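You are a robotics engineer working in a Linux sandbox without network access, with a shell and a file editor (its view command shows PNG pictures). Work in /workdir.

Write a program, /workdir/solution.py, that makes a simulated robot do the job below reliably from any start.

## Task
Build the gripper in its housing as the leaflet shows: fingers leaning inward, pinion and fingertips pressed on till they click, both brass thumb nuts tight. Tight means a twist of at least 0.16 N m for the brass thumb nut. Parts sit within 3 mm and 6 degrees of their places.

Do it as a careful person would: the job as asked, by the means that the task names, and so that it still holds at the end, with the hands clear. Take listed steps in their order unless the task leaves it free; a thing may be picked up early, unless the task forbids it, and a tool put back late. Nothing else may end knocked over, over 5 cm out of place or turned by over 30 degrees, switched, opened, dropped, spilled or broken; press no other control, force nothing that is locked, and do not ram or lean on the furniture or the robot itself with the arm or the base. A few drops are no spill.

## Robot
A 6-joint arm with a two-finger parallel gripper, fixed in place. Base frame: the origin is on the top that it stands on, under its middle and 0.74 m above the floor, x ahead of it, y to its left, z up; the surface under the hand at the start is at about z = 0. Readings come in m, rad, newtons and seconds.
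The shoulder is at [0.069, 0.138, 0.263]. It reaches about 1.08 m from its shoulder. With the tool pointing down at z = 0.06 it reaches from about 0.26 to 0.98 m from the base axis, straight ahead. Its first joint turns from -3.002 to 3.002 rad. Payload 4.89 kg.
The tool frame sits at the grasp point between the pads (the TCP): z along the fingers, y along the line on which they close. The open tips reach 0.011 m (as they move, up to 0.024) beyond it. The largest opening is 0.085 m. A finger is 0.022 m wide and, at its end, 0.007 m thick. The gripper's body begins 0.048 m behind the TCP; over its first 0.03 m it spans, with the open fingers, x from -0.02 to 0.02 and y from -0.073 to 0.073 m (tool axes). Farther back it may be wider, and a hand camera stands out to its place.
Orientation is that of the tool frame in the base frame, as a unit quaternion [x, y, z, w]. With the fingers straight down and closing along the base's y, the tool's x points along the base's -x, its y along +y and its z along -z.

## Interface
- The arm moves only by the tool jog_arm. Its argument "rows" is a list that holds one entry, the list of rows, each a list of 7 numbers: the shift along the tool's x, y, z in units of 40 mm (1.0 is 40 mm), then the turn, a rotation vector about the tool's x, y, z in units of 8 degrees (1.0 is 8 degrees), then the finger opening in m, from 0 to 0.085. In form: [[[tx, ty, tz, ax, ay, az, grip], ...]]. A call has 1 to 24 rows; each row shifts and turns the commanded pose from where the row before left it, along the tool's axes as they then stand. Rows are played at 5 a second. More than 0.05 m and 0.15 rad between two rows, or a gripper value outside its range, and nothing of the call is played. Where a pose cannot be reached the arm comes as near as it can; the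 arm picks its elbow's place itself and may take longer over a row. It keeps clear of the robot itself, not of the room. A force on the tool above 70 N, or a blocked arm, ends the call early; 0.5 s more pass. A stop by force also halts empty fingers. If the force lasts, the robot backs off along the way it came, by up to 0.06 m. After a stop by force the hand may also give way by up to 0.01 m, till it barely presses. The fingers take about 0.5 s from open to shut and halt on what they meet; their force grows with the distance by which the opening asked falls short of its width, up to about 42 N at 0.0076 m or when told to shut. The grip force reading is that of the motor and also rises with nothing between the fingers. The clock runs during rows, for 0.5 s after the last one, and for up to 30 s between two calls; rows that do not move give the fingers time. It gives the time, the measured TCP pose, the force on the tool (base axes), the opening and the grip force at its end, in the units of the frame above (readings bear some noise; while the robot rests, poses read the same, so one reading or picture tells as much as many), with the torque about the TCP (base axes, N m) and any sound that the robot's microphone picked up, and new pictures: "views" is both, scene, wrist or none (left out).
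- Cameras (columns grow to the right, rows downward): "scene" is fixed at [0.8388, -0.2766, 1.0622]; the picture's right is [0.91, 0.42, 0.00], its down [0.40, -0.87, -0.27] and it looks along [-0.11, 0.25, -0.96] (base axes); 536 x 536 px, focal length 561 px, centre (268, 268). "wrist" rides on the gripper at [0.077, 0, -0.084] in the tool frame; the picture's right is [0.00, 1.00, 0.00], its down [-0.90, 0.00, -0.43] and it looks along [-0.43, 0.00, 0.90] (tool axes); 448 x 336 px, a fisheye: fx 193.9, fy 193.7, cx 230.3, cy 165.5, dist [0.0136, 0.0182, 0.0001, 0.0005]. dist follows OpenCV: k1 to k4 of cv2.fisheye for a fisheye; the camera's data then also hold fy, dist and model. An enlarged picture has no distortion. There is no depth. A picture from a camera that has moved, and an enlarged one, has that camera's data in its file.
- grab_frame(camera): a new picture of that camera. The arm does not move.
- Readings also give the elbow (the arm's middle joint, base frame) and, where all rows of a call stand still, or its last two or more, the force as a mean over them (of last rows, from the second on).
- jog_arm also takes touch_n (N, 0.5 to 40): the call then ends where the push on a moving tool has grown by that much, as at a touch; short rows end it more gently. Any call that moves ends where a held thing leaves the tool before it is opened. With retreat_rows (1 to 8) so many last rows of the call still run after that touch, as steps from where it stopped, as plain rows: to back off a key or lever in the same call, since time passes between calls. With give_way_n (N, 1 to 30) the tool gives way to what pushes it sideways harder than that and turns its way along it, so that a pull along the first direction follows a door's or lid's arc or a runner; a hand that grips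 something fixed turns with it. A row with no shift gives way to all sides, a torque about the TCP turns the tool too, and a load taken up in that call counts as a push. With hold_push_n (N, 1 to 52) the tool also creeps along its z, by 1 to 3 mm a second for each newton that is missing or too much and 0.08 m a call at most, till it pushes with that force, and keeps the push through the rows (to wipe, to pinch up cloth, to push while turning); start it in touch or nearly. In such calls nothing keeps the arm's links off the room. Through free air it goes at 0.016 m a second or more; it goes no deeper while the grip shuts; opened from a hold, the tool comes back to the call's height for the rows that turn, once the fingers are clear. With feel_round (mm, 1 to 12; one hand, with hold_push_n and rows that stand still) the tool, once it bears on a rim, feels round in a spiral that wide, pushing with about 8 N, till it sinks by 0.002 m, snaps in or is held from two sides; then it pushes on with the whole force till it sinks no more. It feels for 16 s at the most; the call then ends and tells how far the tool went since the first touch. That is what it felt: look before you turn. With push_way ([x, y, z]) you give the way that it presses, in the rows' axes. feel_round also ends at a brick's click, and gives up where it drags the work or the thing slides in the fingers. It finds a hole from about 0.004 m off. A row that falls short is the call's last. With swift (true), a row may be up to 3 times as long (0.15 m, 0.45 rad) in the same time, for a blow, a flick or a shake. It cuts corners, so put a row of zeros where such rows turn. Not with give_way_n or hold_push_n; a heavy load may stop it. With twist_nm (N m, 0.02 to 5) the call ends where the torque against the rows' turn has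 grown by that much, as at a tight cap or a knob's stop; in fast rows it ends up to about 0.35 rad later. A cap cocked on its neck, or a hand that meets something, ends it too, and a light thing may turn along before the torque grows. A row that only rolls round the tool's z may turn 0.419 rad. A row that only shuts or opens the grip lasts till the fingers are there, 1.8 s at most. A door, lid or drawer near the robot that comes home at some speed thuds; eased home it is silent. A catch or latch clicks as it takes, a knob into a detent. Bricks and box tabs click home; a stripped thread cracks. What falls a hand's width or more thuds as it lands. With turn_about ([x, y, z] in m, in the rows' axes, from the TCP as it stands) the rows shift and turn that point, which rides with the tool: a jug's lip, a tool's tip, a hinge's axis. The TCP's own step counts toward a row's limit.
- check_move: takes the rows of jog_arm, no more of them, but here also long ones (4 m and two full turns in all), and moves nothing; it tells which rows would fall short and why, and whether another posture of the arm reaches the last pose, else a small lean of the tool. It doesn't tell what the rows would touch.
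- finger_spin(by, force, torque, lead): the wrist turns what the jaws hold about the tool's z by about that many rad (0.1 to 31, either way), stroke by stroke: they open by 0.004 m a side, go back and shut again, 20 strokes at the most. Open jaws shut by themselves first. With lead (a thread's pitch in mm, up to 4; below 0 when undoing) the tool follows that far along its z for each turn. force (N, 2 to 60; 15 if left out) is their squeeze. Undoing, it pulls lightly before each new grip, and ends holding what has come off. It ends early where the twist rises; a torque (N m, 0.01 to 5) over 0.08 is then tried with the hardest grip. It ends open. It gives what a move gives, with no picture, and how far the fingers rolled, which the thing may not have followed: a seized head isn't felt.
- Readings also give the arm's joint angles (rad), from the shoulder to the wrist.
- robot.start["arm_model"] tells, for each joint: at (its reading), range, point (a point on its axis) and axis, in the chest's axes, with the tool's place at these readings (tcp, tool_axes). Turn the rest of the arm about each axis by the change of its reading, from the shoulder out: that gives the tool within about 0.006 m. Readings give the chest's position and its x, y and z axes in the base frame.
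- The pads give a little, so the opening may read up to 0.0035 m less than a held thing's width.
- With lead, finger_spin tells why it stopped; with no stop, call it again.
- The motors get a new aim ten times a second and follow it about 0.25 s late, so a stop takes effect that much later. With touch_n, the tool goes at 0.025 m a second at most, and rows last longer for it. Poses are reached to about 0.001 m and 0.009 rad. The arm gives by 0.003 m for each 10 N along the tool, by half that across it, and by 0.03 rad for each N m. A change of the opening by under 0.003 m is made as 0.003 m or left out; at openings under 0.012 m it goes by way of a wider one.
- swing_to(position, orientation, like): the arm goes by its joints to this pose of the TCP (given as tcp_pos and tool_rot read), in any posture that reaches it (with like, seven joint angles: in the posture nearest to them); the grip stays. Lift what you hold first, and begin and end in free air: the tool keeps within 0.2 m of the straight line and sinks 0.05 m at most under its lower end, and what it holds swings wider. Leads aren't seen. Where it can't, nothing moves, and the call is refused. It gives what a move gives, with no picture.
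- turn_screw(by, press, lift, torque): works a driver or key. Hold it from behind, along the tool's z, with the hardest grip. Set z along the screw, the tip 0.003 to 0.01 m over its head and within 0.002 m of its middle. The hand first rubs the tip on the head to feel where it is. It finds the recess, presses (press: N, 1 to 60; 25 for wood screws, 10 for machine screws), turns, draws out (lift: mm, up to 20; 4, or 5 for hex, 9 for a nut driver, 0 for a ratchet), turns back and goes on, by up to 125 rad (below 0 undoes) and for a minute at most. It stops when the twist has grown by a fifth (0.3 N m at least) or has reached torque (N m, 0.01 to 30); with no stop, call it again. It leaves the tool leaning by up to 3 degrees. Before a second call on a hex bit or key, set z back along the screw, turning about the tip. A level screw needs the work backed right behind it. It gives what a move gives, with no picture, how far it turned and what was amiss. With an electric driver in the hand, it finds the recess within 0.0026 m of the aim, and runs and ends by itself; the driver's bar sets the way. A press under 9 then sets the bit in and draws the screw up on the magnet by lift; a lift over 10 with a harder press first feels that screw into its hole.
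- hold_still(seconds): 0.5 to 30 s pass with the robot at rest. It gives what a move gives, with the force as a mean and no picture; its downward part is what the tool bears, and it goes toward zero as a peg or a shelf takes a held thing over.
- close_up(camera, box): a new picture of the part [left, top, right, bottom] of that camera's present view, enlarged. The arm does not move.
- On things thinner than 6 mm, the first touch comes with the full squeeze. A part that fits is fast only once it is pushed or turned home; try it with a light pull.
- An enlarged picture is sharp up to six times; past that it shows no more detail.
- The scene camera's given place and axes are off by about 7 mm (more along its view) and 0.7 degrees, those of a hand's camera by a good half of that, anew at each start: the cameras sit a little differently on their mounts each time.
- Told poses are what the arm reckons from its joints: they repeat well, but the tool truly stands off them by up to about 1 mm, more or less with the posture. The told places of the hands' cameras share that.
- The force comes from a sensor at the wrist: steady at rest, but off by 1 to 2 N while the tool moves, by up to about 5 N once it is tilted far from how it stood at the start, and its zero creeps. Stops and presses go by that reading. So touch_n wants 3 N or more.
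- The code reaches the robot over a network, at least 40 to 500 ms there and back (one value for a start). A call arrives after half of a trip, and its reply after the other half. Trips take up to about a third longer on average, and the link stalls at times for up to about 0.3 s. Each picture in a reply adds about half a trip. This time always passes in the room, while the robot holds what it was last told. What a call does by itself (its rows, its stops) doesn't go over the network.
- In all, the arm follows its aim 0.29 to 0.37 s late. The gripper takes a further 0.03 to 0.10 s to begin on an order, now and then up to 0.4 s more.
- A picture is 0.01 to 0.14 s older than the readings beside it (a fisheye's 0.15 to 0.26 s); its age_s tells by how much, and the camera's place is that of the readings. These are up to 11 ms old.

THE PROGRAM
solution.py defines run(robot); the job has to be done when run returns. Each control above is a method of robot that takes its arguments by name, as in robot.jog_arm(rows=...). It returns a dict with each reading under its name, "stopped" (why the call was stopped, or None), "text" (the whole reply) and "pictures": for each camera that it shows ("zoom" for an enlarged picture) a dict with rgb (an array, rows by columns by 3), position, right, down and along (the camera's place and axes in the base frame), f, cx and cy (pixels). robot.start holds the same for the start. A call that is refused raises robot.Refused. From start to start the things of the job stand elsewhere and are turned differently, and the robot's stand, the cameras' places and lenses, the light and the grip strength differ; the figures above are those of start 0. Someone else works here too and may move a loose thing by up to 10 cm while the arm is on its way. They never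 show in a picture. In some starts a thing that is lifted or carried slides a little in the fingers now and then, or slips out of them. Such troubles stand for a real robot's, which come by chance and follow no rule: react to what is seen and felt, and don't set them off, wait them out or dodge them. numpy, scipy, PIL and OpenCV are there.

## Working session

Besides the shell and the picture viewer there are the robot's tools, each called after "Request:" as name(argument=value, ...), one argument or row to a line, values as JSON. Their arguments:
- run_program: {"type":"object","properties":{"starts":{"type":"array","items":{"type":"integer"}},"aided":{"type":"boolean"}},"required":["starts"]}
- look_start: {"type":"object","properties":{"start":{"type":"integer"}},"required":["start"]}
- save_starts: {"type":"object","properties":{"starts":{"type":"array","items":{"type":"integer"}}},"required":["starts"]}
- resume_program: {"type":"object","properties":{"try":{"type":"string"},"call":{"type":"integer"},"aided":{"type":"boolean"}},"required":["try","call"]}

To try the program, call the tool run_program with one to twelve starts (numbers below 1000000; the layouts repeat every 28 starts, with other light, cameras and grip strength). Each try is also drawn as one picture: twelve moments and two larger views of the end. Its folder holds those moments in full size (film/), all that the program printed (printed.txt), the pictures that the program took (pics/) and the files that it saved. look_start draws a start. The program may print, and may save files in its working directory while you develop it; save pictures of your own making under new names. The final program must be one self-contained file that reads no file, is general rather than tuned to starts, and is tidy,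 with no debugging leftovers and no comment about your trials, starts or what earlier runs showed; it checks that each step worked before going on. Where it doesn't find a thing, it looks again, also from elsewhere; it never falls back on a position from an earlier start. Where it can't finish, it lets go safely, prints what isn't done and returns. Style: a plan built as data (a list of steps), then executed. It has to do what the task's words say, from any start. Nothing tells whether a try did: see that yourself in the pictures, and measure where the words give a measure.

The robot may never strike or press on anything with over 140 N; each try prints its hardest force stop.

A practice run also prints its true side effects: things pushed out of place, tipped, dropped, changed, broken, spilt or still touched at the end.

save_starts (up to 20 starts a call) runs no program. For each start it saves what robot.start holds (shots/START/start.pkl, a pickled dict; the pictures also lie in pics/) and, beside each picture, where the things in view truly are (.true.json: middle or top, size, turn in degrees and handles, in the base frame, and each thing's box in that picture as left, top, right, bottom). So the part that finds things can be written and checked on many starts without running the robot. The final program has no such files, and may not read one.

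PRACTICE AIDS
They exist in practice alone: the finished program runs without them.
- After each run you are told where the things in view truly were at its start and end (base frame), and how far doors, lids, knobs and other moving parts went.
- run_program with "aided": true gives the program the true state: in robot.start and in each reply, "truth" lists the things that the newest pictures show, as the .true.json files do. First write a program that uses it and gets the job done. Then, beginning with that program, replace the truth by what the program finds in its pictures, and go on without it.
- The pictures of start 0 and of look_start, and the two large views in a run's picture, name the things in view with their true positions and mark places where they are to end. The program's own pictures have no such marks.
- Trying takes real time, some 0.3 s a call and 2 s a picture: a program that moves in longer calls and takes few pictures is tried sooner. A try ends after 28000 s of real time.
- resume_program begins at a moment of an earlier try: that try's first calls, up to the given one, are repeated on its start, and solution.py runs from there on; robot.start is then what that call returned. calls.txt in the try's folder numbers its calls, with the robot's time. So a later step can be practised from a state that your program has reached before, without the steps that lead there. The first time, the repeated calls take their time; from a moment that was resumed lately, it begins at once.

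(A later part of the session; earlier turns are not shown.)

```bash
cd /workdir && ls && wc -l src/*.py dev/*.py && cat src/00_head.py src/10_shapes.py src/20_kinds.py
```

```text
build.sh
dev
mont.py
pics
runs
shots
solution.py
src
start0
    80 src/00_head.py
   213 src/10_shapes.py
    69 src/20_kinds.py
   277 src/30_vision.py
    89 src/40_body.py
    67 src/50_arm.py
    79 src/60_room.py
    95 src/70_bench.py
    64 dev/base.py
    29 dev/dbg.py
    14 dev/e1.py
    34 dev/e2.py
    15 dev/e3.py
    31 dev/e4.py
    14 dev/e5.py
    10 dev/e6.py
    14 dev/log.py
    11 dev/m1.py
    31 dev/m2.py
    21 dev/m3.py
    42 dev/measure.py
    14 dev/mock.py
    49 dev/models.py
   969 dev/sol.py
    16 dev/t1.py
    14 dev/t2.py
    17 dev/t3.py
    10 dev/t4.py
    19 dev/t5.py
     6 dev/t6.py
    12 dev/t7.py
   106 dev/vis.py
  2531 total
"""Builds the rack-and-pinion gripper of the leaflet in its housing.

Every part is known as a shape. The shapes are fitted to the edges in the
pictures: on the table, in the fingers and once put in. The job is a list of
steps (PLAN); each step fetches a part, puts it in and checks the result.
Lengths are in metres, except in the shape tables, which are in millimetres.
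"""
from copy import copy
from dataclasses import dataclass
from functools import cached_property, lru_cache
from itertools import product

import cv2
import numpy as np
from numpy.linalg import inv, norm
from scipy.spatial import ConvexHull, KDTree
from scipy.spatial.transform import Rotation

MM = 0.001
DEG = np.pi / 180
EX, EY, EZ = np.eye(3)


class Trouble(Exception):
    """Something did not go as it should."""


# ---------------------------------------------------------------- frames

def frame(shift=(0, 0, 0), turn=(0, 0, 0)):
    """A pose as a 4 x 4 matrix, from a shift and a rotation vector."""
    pose = np.eye(4)
    pose[:3, :3] = cv2.Rodrigues(np.array(turn, float))[0]
    pose[:3, 3] = shift
    return pose


def axes_frame(x, y, z, origin):
    pose = np.eye(4)
    pose[:3] = np.column_stack([x, y, z, origin])
    return pose


def spin(angle):
    return frame(turn=(0, 0, angle))


def raised(pose, height):
    return frame((0, 0, height)) @ pose


def apply(pose, points):
    return np.asarray(points) @ pose[:3, :3].T + pose[:3, 3]


def turn_of(pose):
    return Rotation.from_matrix(pose[:3, :3]).as_rotvec()


def unit(vector):
    return vector / (norm(vector, axis=-1, keepdims=True) + 1e-12)


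def swing(start, end):
    """The shortest rotation vector that takes one direction to another."""
    axis = np.cross(start, end)
    angle = np.arctan2(norm(axis), start @ end)
    return angle * (unit(axis) if norm(axis) > 1e-9 else EY)


def apart(a, b):
    """The distance and the angle between two poses."""
    return norm(a[:3, 3] - b[:3, 3]), norm(turn_of(inv(a) @ b))


def nudged(pose, pivot, change):
    """The pose shifted by change[:3] and turned by change[3:] about the pivot."""
    return frame(pivot + change[:3], change[3:6]) @ frame(-pivot) @ pose


# ---------------------------------------------------------------- shapes

def rect(x0, x1, y0, y1, z):
    return [(x0, y0, z), (x1, y0, z), (x1, y1, z), (x0, y1, z)]


def box(x0, x1, y0, y1, z0, z1):
    return rect(x0, x1, y0, y1, z0) + rect(x0, x1, y0, y1, z1)


def ring(radius, z, y=0.0, sides=20):
    angles = np.arange(sides) * 2 * np.pi / sides
    return [(radius * np.cos(a), y + radius * np.sin(a), z) for a in angles]


def rod(radius, z0, z1, y=0.0, sides=20):
    return ring(radius, z0, y, sides) + ring(radius, z1, y, sides)


def rounded(corners, radius):
    """The solid that balls of this radius span when set at the corners."""
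    ball = unit(np.array([p for p in product((-1, 0, 1), repeat=3) if any(p)], float))
    return (np.array(corners, float)[:, None] + radius * ball).reshape(-1, 3)


def loop(points, normal):
    """Lines round the points, drawn on a face with this normal."""
    return [(a, b, normal) for a, b in zip(points, points[1:] + points[:1])]


def belt(x0, x1, y0, y1, z):
    """Lines round the four sides of a box."""
    sides = zip(loop(rect(x0, x1, y0, y1, z), None), (-EY, EX, EY, -EX))
    return [(a, b, normal) for (a, b, _), normal in sides]


class Solid:
    """A union of convex pieces, each given by its corners in millimetres."""

    def __init__(self, pieces):
        self.hulls = [ConvexHull(np.array(piece, float) * MM) for piece in pieces]
        planes = [np.unique(hull.equations.round(7), axis=0) for hull in self.hulls]
        self.planes = np.vstack(planes)
        self.first_plane = np.cumsum([0] + [len(p) for p in planes[:-1]])
        self.pieces = [hull.points[hull.vertices] for hull in self.hulls]
        self.corners = np.vstack(self.pieces)
        self.middle = (self.corners.min(0) + self.corners.max(0)) / 2
        self.radius = norm(self.corners - self.middle, axis=1).max()

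    def distance(self, points):
        """How far the points lie outside (a lower bound); below zero inside."""
        heights = self.planes[:, :3] @ points.T + self.planes[:, 3:]
        return np.min([piece.max(0) for piece in np.split(heights, self.first_plane[1:])], axis=0)

    def hides(self, eye, points, margin=-0.15 * MM):
        """Whether the solid, grown by the margin, lies between the eye and each point."""
        rays = points - eye
        hidden = norm(np.cross(unit(rays), self.middle - eye), axis=1) < self.radius + abs(margin)
        if hidden.any():
            rate = rays[hidden] @ self.planes[:, :3].T
            rate[abs(rate) < 1e-12] = 1e-12
            crossing = (margin - self.planes[:, :3] @ eye - self.planes[:, 3]) / rate
            enter = np.maximum.reduceat(np.where(rate < 0, crossing, 0), self.first_plane, axis=1)
            leave = np.minimum.reduceat(np.where(rate > 0, crossing, 1), self.first_plane, axis=1)
            hidden[hidden] = (np.maximum(enter, 0) < np.minimum(leave, 1)).any(1)
        return hidden


class Shape(Solid):
    """A solid with lines drawn on it.

    It keeps points along its edges, to be matched with pictures, and points
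    on its skin, to read its colour and to keep the hand clear of it.
    """

    def __init__(self, pieces, lines=(), spacing=0.8):
        super().__init__(pieces)
        self.mass_centre = np.average([piece.mean(0) for piece in self.pieces], 0,
                                      [hull.volume for hull in self.hulls])
        self._sample_edges(lines, spacing * MM)
        self._sample_skin(4 * spacing * MM)

    def _sample_edges(self, lines, spacing):
        edges = [(np.array(a) * MM, np.array(b) * MM, n, n) for a, b, n in lines]
        for hull in self.hulls:
            normals = hull.equations[:, :3]
            for (face, corner), other in np.ndenumerate(hull.neighbors):
                if face < other and normals[face] @ normals[other] < 0.9999:
                    ends = hull.points[np.delete(hull.simplices[face], corner)]
                    edges.append((*ends, normals[face], normals[other]))
        samples = []
        for a, b, left, right in edges:
            count = round(norm(b - a) / spacing)
            samples += [(a + (b - a) * (i + 0.5) / count, unit(b - a), left, right)
                        for i in range(count)]
        points, along, left, right = np.array(samples, float).transpose(1, 0, 2)
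        bend = (left * right).sum(1)
        drawn = bend > 0.9999
        outer = np.ones(len(points), bool)
        for own, other in ((left, right), (right, left)):
            onto_face = unit(own * bend[:, None] - other)
            outer &= self.distance(points + 0.1 * MM * (own + onto_face)) > 0
        keep = outer | drawn
        self.points, self.along = points[keep], along[keep]
        self.left, self.right = left[keep], right[keep]
        self.sharp = (drawn | (bend < 0.75))[keep]

    def _sample_skin(self, spacing):
        random = np.random.default_rng(0)
        points, normals = [], []
        for hull in self.hulls:
            faces = hull.points[hull.simplices]
            areas = norm(np.cross(faces[:, 1] - faces[:, 0], faces[:, 2] - faces[:, 0]), axis=1)
            chosen = random.choice(len(faces), int(hull.area / spacing ** 2) + 1, p=areas / areas.sum())
            weights = random.dirichlet(np.ones(3), len(chosen))
            points.append(np.einsum("nk,nkd->nd", weights, faces[chosen]))
            normals.append(hull.equations[chosen, :3])
        points, normals = np.vstack(points), np.vstack(normals)
        outer = self.distance(points + 0.1 * MM * normals) > 0
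        self.skin, self.skin_normals = points[outer], normals[outer]
        outline = np.vstack([self.corners, self.points])
        _, distinct = np.unique(np.round(outline / spacing), axis=0, return_index=True)
        self.cloud = np.vstack([self.skin, outline[distinct]])

    def edges_seen(self, eye, most=2000):
        """The indices of the edge points that show from this eye (in the shape's frame)."""
        rays = eye - self.points
        left, right = (rays * self.left).sum(1) > 0, (rays * self.right).sum(1) > 0
        facing = np.flatnonzero((left != right) | (left & self.sharp))
        facing = facing[::len(facing) // most + 1]
        return facing[~self.hides(eye, self.points[facing])]

    def skin_seen(self, eye):
        facing = self.skin[(unit(eye - self.skin) * self.skin_normals).sum(1) > 0.2]
        return facing[~self.hides(eye, facing)]


def housing_shape():
    """Origin on the table under the pinion's axis; the servo's pocket lies toward +x."""
    pieces = [box(-45.8, -10.3, -10.2, 10.2, 27, 46.2), box(30.2, 45.8, -10.2, 10.2, 27, 46.2),
              box(-10.3, 30.2, -10.2, 10.2, 27, 32), rod(45, 0, 6, sides=36)]
    for s in (1, -1):
        pieces += [box(-75.4, 75.4, s * 31.6, s * 34.6, 27, 79.5),
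                   box(-75.4, 75.4, s * 16.4, s * 31.6, 27, 69.8),
                   box(s * 45.8, s * 75.4, -16.4, 16.4, 27, 69.8),
                   box(-45.8, 45.8, s * 10.2, s * 16.4, 27, 46.2),
                   box(-13.6, 13.6, s * 34.6, s * 56.5, 62.7, 79.5),
                   rod(3, 79.5, 90, s * 45.9, 12) + ring(2.1, 92, s * 45.9, 12)]
    return Shape(pieces, spacing=1.2)


def servo_shape():
    outline = (-9.75, 29.7, -9.7, 9.7)
    pieces = [box(*outline, 0.2, 35.6), rod(7.5, 35.6, 37.9), rod(3, 37.9, 42.5) + ring(2.25, 43.9)]
    return Shape(pieces, belt(*outline, 10) + belt(*outline, 26.4))


def pinion_shape():
    """Eighteen teeth, with a gap on the x axis and so a tooth on the y axis."""
    flank = ((15.1, 1.75), (18.06, 1.3), (19.75, 0.53))
    tooth = [(x, s * y, z) for x, y in flank for s in (1, -1) for z in (0, 9)]
    teeth = [apply(spin((10 + 20 * i) * DEG), tooth) for i in range(18)]
    return Shape([rod(15.6, 0, 9, sides=36)] + teeth, loop(ring(3.3, 9), EZ) + loop(ring(3.3, 0), -EZ))


def rack_shape():
    """Origin under the post; the toothed bar runs along +x."""
    pieces = [box(-7.9, 74.7, -30.8, -20.4, 0, 8.1), box(-7.9, 8, -20.4, 10, 0, 8.1),
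              box(-6, 6, -5, 5, 8.1, 30) + rect(-4.9, 4.9, -3.9, 3.9, 32.1)]
    flank = ((2.27, -20.4), (0.72, -16.15))
    for x in 12.05 + 6.27 * np.arange(10):
        pieces.append([(x + s * half, y, z) for half, y in flank for s in (1, -1) for z in (0, 8.1)])
    return Shape(pieces)


def cover_shape():
    corner = [(15.7 + 10.1 * np.cos(a), 46.5 + 10.1 * np.sin(a)) for a in np.linspace(0, np.pi / 2, 5)]
    plate = [(i * x, j * y, z) for x, y in corner for i in (1, -1) for j in (1, -1) for z in (0, 4.8)]
    holes = [line for y in (45.9, -45.9) for z, normal in ((4.8, EZ), (0, -EZ))
             for line in loop(ring(3.75, z, y), normal)]
    return Shape([plate, box(-12.5, 12.5, -7.8, 7.8, 4.8, 16.6)], holes)


def nut_shape():
    bore = loop(ring(3.3, 13.1), EZ) + loop(ring(3.3, 0), -EZ)
    return Shape([rod(10.85, 4.1, 13.1, sides=32), rod(7.7, 0, 4.1)], bore)


def finger_shape():
    """Origin at the mouth of the socket; the finger leans toward +x."""
    knee = rect(-8.95, 8.95, -8.35, 8.35, 26)
    head = rect(2.9, 17.05, -8.35, 8.35, 54.7) + [(17.05, -8.35, 43.7), (17.05, 8.35, 43.7)]
    pieces = [rounded(rect(-8.95, 8.95, -8.35, 8.35, 1.2) + knee, 1.2), rounded(knee + head, 1.2),
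              box(6, 14, -5, 5, 55.9, 63.1) + rect(7, 13, -4, 4, 64)]
    return Shape(pieces, loop(rect(-6.4, 6.4, -5.4, 5.4, 0), -EZ))


def tip_shape():
    """Origin at the mouth of the socket; both x faces are ribbed."""
    ribs = [((s * 8.1, -6.5, z), (s * 8.1, 6.5, z), s * EX) for s in (1, -1) for z in (12.5, 16, 19.5)]
    pieces = [box(-7.85, 7.85, -9.3, 9.3, 0, 8.8), rounded(box(-6.1, 6.1, -7.5, 7.5, 10.8, 20.9), 2)]
    return Shape(pieces, loop(rect(-4.6, 4.6, -5.5, 5.5, 0), -EZ) + ribs)


def leaflet_shape():
    """Origin at the middle of its lower edge; it leans back toward +y, with a ruled frame on its face."""
    up = unit(np.array([0, 134, 265.0]))
    rules = [((-201, v), (201, v)) for v in (7, 93.5, 180, 266)]
    rules += [((u, 7 if u % 201 == 0 else 93.5), (u, 266)) for u in (-201, -100.5, 0, 100.5, 201)]
    lines = [(*(u * EX + v * up for u, v in rule), np.cross(EX, up)) for rule in rules]
    return Shape([rect(-210, 210, 0, 1, 0) + rect(-210, 210, 134, 135, 265)], lines, spacing=3)


@dataclass(eq=False)
class Kind:
    """A kind of part: its shape and colour, and where it can be gripped."""

    name: str
    shape: Shape
    colour: str
    fold: int = 1           # it looks the same this many times in a turn about its z
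    grips: tuple = ()       # (centre in mm, closing axis, width in mm)
    usual: int = 1          # it comes in one of its first so many rests
    flip: float = None      # the height of its middle in mm, if it is the same upside down

    def __post_init__(self):
        self.twins = [spin(2 * np.pi * i / self.fold) for i in range(self.fold)]
        if self.flip:
            self.twins += [twin @ frame((0, 0, 2 * self.flip * MM), np.pi * EX) for twin in self.twins]
        self.rests = self._rests()

    def _rests(self):
        """The poses in which it can lie on the table, centred on the origin; upright first."""
        hull = ConvexHull(self.shape.corners)
        downs, rests = [], []
        for down in [-EZ, *np.unique(hull.equations[:, :3].round(4), axis=0)]:
            pose = frame(turn=swing(unit(down), -EZ))
            corners = apply(pose, hull.points)
            feet = corners[corners[:, 2] < corners[:, 2].min() + 0.15 * MM, :2]
            base = cv2.convexHull((feet / MM).astype(np.float32))
            weight = apply(pose, self.shape.mass_centre)[:2] / MM
            known = any(twin[:3, :3] @ down @ other > 0.99 for other in downs for twin in self.twins)
            if not known and (not rests or cv2.pointPolygonTest(base, weight.tolist(), True) > 0.4):
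                downs.append(down)
                lift = -corners[:, 2].min() if rests else 0
                rests.append(frame((*-apply(pose, self.shape.middle)[:2], lift)) @ pose)
        return rests


@dataclass(eq=False)
class Thing:
    kind: Kind
    pose: np.ndarray
    support: float = 1.0

    @property
    def body(self):
        return self.kind.shape, self.pose

    @property
    def middle(self):
        return apply(self.pose, self.kind.shape.middle)


HOUSING = Kind("housing", housing_shape(), "dark")
LEAFLET = Kind("leaflet", leaflet_shape(), "grey")
SERVO = Kind("servo", servo_shape(), "dark", 1, (((10, 0, 29), EX, 40), ((10, 0, 27), EY, 20)))
PINION = Kind("pinion", pinion_shape(), "yellow", 18, (((0, 0, 4.5), EX, 39.2),), flip=4.5)
RACK = Kind("rack", rack_shape(), "grey", 1, (((0, 0, 19), EX, 12), ((0, 0, 19), EY, 10)))
COVER = Kind("cover plate", cover_shape(), "grey", 2, (((0, 0, 11), EY, 16), ((0, 0, 11), EX, 26)))
NUT = Kind("thumb nut", nut_shape(), "yellow", 32, (((0, 0, 8.5), EX, 22),))
FINGER = Kind("finger", finger_shape(), "orange", 1, (((7, 0, 44), EY, 19.2), ((0, 0, 16), EX, 20.4)))
TIP = Kind("fingertip", tip_shape(), "teal", 2, (((0, 0, 14), EY, 19), ((0, 0, 14), EX, 16.4)), usual=2)
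ROLLER = Kind("roller of the next kit", Shape([rod(6.5, 0, 16)], loop(ring(3.3, 16), EZ)), "yellow", 20)

# The bench, in the housing's frame: the wall behind it, and the room of the next kit and its leaflet.
WALL = 0.37
NEXT_KIT = Shape([box(405, 600, -180, 150, 0, 22), rect(390, 850, 150, 151, 0) + rect(390, 850, 284, 285, 265)],
                 spacing=4)
STAND = Shape([box(-160, 190, -130, 130, 0, 100), np.add(rod(65, 100, 340), (60, 0, 0))], spacing=5)
```

```bash
cd /workdir && cat src/30_vision.py
```

```text
# ---------------------------------------------------------------- pictures

def camera_pose(picture):
    pose = axes_frame(picture["right"], picture["down"], picture["along"], picture["position"])
    return frame(pose[:3, 3], turn_of(pose))


def hidden(eye, points, bodies):
    """Which points lie behind one of the bodies (shape, pose)."""
    behind = np.zeros(len(points), bool)
    for shape, pose in bodies:
        back = inv(pose)
        behind |= shape.hides(apply(back, eye), apply(back, points), 0.5 * MM)
    return behind


class View:
    """An undistorted picture, its camera, and the bodies (shape, pose) that may be in the way."""

    def __init__(self, rgb, camera, focal, centre, blockers=()):
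        self.rgb, self.camera, self.focal = rgb, camera, focal
        self.centre = np.array(centre, float) - 0.5
        self.eye = camera[:3, 3]
        self.blockers = list(blockers)
        self.smooth = cv2.GaussianBlur(rgb.astype(np.float32), (0, 0), 0.8)

    def pixels(self, points):
        local = (points - self.eye) @ self.camera[:3, :3]
        return self.centre + self.focal * local[..., :2] / np.maximum(local[..., 2:], 1e-3)

    def point_at(self, pixel, height):
        """The point at this height that the pixel shows."""
        ray = self.camera[:3, :3] @ [*(pixel - self.centre), self.focal]
        return self.eye + ray * (height - self.eye[2]) / min(ray[2], -1e-3)

    def pixel_size(self, point):
        return (point - self.eye) @ self.camera[:3, 2] / self.focal

    def shows(self, points):
        """Which points are in the picture and not behind a blocker."""
        pixels = self.pixels(points)
        shown = ((pixels > 3) & (pixels < np.array(self.rgb.shape[1::-1]) - 4)).all(1)
        return shown & ~hidden(self.eye, points, self.blockers)

    def among(self, bodies):
        """The same picture, with more bodies that may be in the way."""
        view = copy(self)
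        view.blockers = self.blockers + bodies
        return view

    def outline(self, shape, pose, chosen):
        """The pixels of these edge points, and the edges' normals there."""
        pixels = self.pixels(apply(pose, shape.points[chosen]))
        ahead = self.pixels(apply(pose, shape.points[chosen] + 0.1 * MM * shape.along[chosen]))
        return pixels, unit(ahead - pixels)[:, ::-1] * (1, -1)

    def read(self, pixels, image=None):
        pixels = np.asarray(pixels, np.float32).reshape(len(pixels), -1, 2)
        return cv2.remap(self.smooth if image is None else image, pixels, None,
                         cv2.INTER_LINEAR, borderMode=cv2.BORDER_REPLICATE)

    def find_edges(self, pixels, normals, reach):
        """How far along each normal the likeliest edge lies, and a weight for it."""
        steps = np.arange(-np.ceil(reach) - 2, np.ceil(reach) + 3)
        lines = pixels[:, None] + normals[:, None] * steps[:, None]
        along = normals[:, None, ::-1] * (1, -1)
        profile = sum(self.read(lines + along * side) for side in (-1.5, 0, 1.5)) / 3
        slope = norm(profile[:, 2:] - profile[:, :-2], axis=2) / 2
        before, here, after = slope[:, :-2], slope[:, 1:-1], slope[:, 2:]
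        steps = steps[2:-2]
        merit = (here >= before) * (here >= after) * np.sqrt(here) * np.exp(-(steps / reach) ** 2)
        best = np.arange(len(pixels)), merit.argmax(1)
        curve = np.minimum(before[best] - 2 * here[best] + after[best], -1e-6)
        offsets = steps[best[1]] + np.clip((before[best] - after[best]) / (2 * curve), -0.5, 0.5)
        return offsets, (merit[best] > 0) * np.clip((here[best] - 1.5) / 6, 0, 1)

    @cached_property
    def grain(self):
        """The edges' directions as complex numbers of doubled angle, up to 1 in size."""
        dx, dy = (cv2.Sobel(self.smooth, -1, *order, scale=1 / 8) for order in ((1, 0), (0, 1)))
        xx, xy, yy = (cv2.GaussianBlur((a * b).sum(2), (0, 0), 1)
                      for a, b in ((dx, dx), (dx, dy), (dy, dy)))
        return (xx - yy + 2j * xy) / (xx + yy + 4 * np.median(xx + yy) + 25)

    def overhead(self, point, half_width, step):
        """The surroundings of a point, as if the camera looked straight down."""
        size = 2 * int(half_width / step) + 1
        focal = (self.eye[2] - point[2]) / step
        camera = axes_frame(EX, -EY, -EZ, self.eye)
        grid = np.mgrid[:size, :size].transpose(2, 1, 0) - size // 2
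        places = point + step * grid @ np.array([EX, -EY])
        blur = 0.4 * step / self.pixel_size(point)
        rgb = self.read(self.pixels(places), cv2.GaussianBlur(self.rgb, (0, 0), blur))
        return View(rgb, camera, focal, size / 2 - (point - self.eye)[:2] * (1, -1) / step)

    @cached_property
    def colours(self):
        """For each colour of the parts, which pixels may be of it."""
        hue, depth, light = cv2.cvtColor(self.smooth, cv2.COLOR_RGB2HSV).transpose(2, 0, 1)
        hue = (hue + 20) % 360 - 20
        ground = np.percentile(light, 70)
        vivid = (depth > 0.4) & (light > 25)
        return {"orange": vivid & (hue > 9) & (hue < 31),
                "yellow": ((depth > 0.3) | ((depth > 0.1) & (light > 245))) & (light > 25) & (hue > 31) & (hue < 70),
                "teal": vivid & (hue > 150) & (hue < 195),
                "dark": ((light < 0.65 * ground) & (depth < 0.55)) | (vivid & (hue < 9)),
                "grey": (depth < 0.33) & (light > 0.3 * ground)}

    def cover_mask(self, bodies, margin):
        """The pixels that the bodies cover, grown by so many pixels."""
        mask = np.zeros(self.rgb.shape[:2], np.uint8)
        for shape, pose in bodies:
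            for piece in shape.pieces:
                pixels = np.clip(self.pixels(apply(pose, piece)), -5000, 5000)
                cv2.fillConvexPoly(mask, cv2.convexHull(pixels.round().astype(np.int32)), 1)
        return cv2.dilate(mask, np.ones((2 * margin + 1,) * 2, np.uint8)) > 0


def edges_in(view, shape, pose):
    chosen = shape.edges_seen(apply(inv(pose), view.eye))
    return chosen[view.shows(apply(pose, shape.points[chosen]))]


def fit_edges(shape, views, place, spread, reach, rounds=8):
    """Find the numbers x for which the shape at place(x, view) lies on the views' edges.

    Each number is expected within its spread of zero; reach is how far off
    the edges may be at first.
    """
    spread = np.array(spread, float)
    x = np.zeros(len(spread))
    for reach in np.geomspace(reach, 0.4 * MM, rounds):
        slopes, misses, weights, scales = [], [], [], []
        for view in views:
            pose = place(x * spread, view)
            chosen = edges_in(view, shape, pose)
            if len(chosen) < 10:
                continue
            pixels, normals = view.outline(shape, pose, chosen)
            span = max(2.0, reach / view.pixel_size(apply(pose, shape.middle)))
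            miss, weight = view.find_edges(pixels, normals, span)
            moved = [view.pixels(apply(place((x + 0.01 * step) * spread, view), shape.points[chosen]))
                     for step in np.eye(len(x))]
            slopes.append(((np.array(moved) - pixels) * normals).sum(2).T / 0.01)
            misses.append(miss)
            weights.append(0.2 * weight)
            scales.append(np.full(len(miss), span / 3))
        if not slopes:
            break
        slope, miss, weight, scale = map(np.concatenate, (slopes, misses, weights, scales))
        change = np.zeros(len(x))
        for _ in range(5):
            trusted = slope.T * weight / (1 + ((slope @ change - miss) / scale) ** 2) ** 2
            change = np.linalg.solve(trusted @ slope + np.eye(len(x)), trusted @ miss - x)
        x += change
    return x * spread


def fit_pose(shape, views, pose, spread, reach, axes=np.eye(4)):
    """The pose, refined; the spread holds three shifts and three turns in the given axes."""
    pivot, basis = apply(pose, shape.middle), axes[:3, :3]

    def place(x, _):
        return nudged(pose, pivot, np.r_[basis @ x[:3], basis @ x[3:]])

    return place(fit_edges(shape, views, place, spread, reach), None)


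def support(view, kind, pose):
    """How well the picture bears out a part in this pose, from 0 to 1."""
    shape = kind.shape
    facing = shape.edges_seen(apply(inv(pose), view.eye))
    chosen = facing[view.shows(apply(pose, shape.points[facing]))]
    skin = apply(pose, shape.skin_seen(apply(inv(pose), view.eye)))
    skin = skin[view.shows(skin)]
    if len(chosen) < 20 or not len(skin):
        return 0.0
    pixels, normals = view.outline(shape, pose, chosen)
    slack = max(0.8, 0.3 * MM / view.pixel_size(apply(pose, shape.middle)))
    miss, weight = view.find_edges(pixels, normals, 2 * slack)
    columns, rows = pixels.round().astype(int).T
    grain = view.grain[rows, columns] * (normals @ (1, -1j)) ** 2
    on_edge = (abs(miss) < slack) & (weight > 0) & (abs(np.angle(grain)) < 50 * DEG)
    columns, rows = view.pixels(skin).round().astype(int).T
    coloured = view.colours[kind.colour][rows, columns].mean()
    return on_edge.mean() * min(1.0, coloured / 0.7) * min(1.0, len(chosen) / len(facing) / 0.4)


ON_TABLE = (10 * MM, 10 * MM, 0.05 * MM, 1e-5, 1e-5, 10 * DEG)


def match(view, kind, near, radius, rests, sweep=np.pi, tries=4):
    """The best (support, pose) of a part that lies on the table within the radius of a point."""
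    shape = kind.shape
    step = (shape.radius + 0.022) / 65
    shifts = int(radius / step) + 1
    guesses = []
    for rest in rests:
        middle = np.array([near[0], near[1], near[2] + apply(rest, shape.middle)[2]])
        slant = norm(middle - view.eye) / (view.eye[2] - middle[2])
        top = view.overhead(middle, radius + 1.15 * slant * shape.radius + 3 * step, step)
        windows = np.lib.stride_tricks.sliding_window_view(
            top.grain.astype(np.complex64), (2 * shifts + 1,) * 2)
        half = min(sweep, np.pi / (kind.fold if abs(rest[2, 2]) > 0.99 else 1))
        yaws = np.linspace(-half, half, int(half * shape.radius / step / 1.25) + 2)[:-1]
        found = []
        for yaw in yaws:
            pose = frame(near, yaw * EZ) @ rest
            chosen = shape.edges_seen(apply(inv(pose), view.eye), 200)
            pixels, normals = top.outline(shape, pose, chosen)
            columns, rows = np.clip(pixels.round().astype(int) - shifts, 0, len(windows) - 1).T
            wanted = ((normals @ (1, -1j)) ** 2).astype(np.complex64)
            scores = np.tensordot(wanted, windows[rows, columns], 1).real / len(chosen)
            row, column = np.unravel_index(scores.argmax(), scores.shape)
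            found.append((scores.max(), frame((step * (column - shifts), step * (shifts - row), 0)) @ pose))
        guesses += [(score, pose) for i, (score, pose) in enumerate(found)
                    if score >= found[i - 1][0] and score >= found[(i + 1) % len(found)][0]]
    guesses.sort(key=lambda guess: -guess[0])
    poses = [fit_pose(shape, [view], pose, ON_TABLE, 2.5 * step)
             for score, pose in guesses[:tries] if score >= max(0.12, 0.75 * guesses[0][0])]
    return max(((support(view, kind, pose), pose) for pose in poses),
               key=lambda result: result[0], default=(0.0, frame(near)))


def clusters(evidence, width, least, most=12):
    """The pixels round which the evidence is thickest, in windows of this width."""
    evidence = evidence.astype(np.float32)
    width = max(3, int(width))
    for _ in range(most):
        density = cv2.blur(evidence, (width, width), borderType=cv2.BORDER_CONSTANT)
        if density.max() < least:
            return
        row, column = np.unravel_index(density.argmax(), density.shape)
        top, left = max(0, row - width // 2), max(0, column - width // 2)
        window = evidence[top:row + width // 2 + 1, left:column + width // 2 + 1]
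        yield np.argwhere(window).mean(0)[::-1] + (left, top)
        window[:] = 0


def spots_for(view, kind, table):
    """Points on the table that may hold such a part: its colour, near edges of several directions."""
    scale = view.pixel_size(view.point_at(view.centre, table))
    window = (int(0.016 / scale) | 1,) * 2
    free = ~view.cover_mask(view.blockers, 4)
    grain = view.grain * (abs(view.grain) > 0.35) * free
    channels = cv2.blur(np.dstack([abs(grain), grain.real, grain.imag]), window)
    busy = (channels[..., 0] - norm(channels[..., 1:], axis=2) > 0.06).astype(np.uint8)
    evidence = view.colours[kind.colour] & free & (cv2.dilate(busy, np.ones(window)) > 0)
    height = kind.shape.middle[2]
    for pixel in clusters(evidence, 2 * kind.shape.radius / scale, 0.08):
        yield view.point_at(pixel, table + height) - height * EZ


def find_housing(view):
    """The best (support, pose) of the housing among the dark things on a light ground."""
    width = 0.11 / view.pixel_size(view.point_at(view.centre, 0))
    light = view.smooth.max(2)
    ground = cv2.morphologyEx(light, cv2.MORPH_CLOSE, np.ones((int(width),) * 2, np.uint8))
    spots = (view.point_at(pixel, 0.06) * (1, 1, 0) for pixel in clusters(light < 0.65 * ground, width, 0.3, 6))
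    return max((match(view, HOUSING, spot, 0.04, HOUSING.rests[:1]) for spot in spots),
               key=lambda result: result[0], default=(0.0, None))


def fit_housing_and_mount(views, housing):
    """The housing's pose and the error of the camera's mount, from pictures taken all round it."""
    pivot = apply(housing, HOUSING.shape.middle)

    def place(x, view):
        return view.camera @ inv(frame(x[6:9], x[9:])) @ inv(view.camera) @ nudged(housing, pivot, x[:6])

    spread = (5 * MM, 5 * MM, 3 * MM, 0.3 * DEG, 0.3 * DEG, 2 * DEG, *[4 * MM] * 3, *[0.5 * DEG] * 3)
    x = fit_edges(HOUSING.shape, views, place, spread, 8 * MM, 14)
    if np.median([support(view, HOUSING, place(x, view)) for view in views]) < 0.4:
        raise Trouble("the pictures of the housing do not agree")
    return nudged(housing, pivot, x[:6]), frame(x[6:9], x[9:])
```

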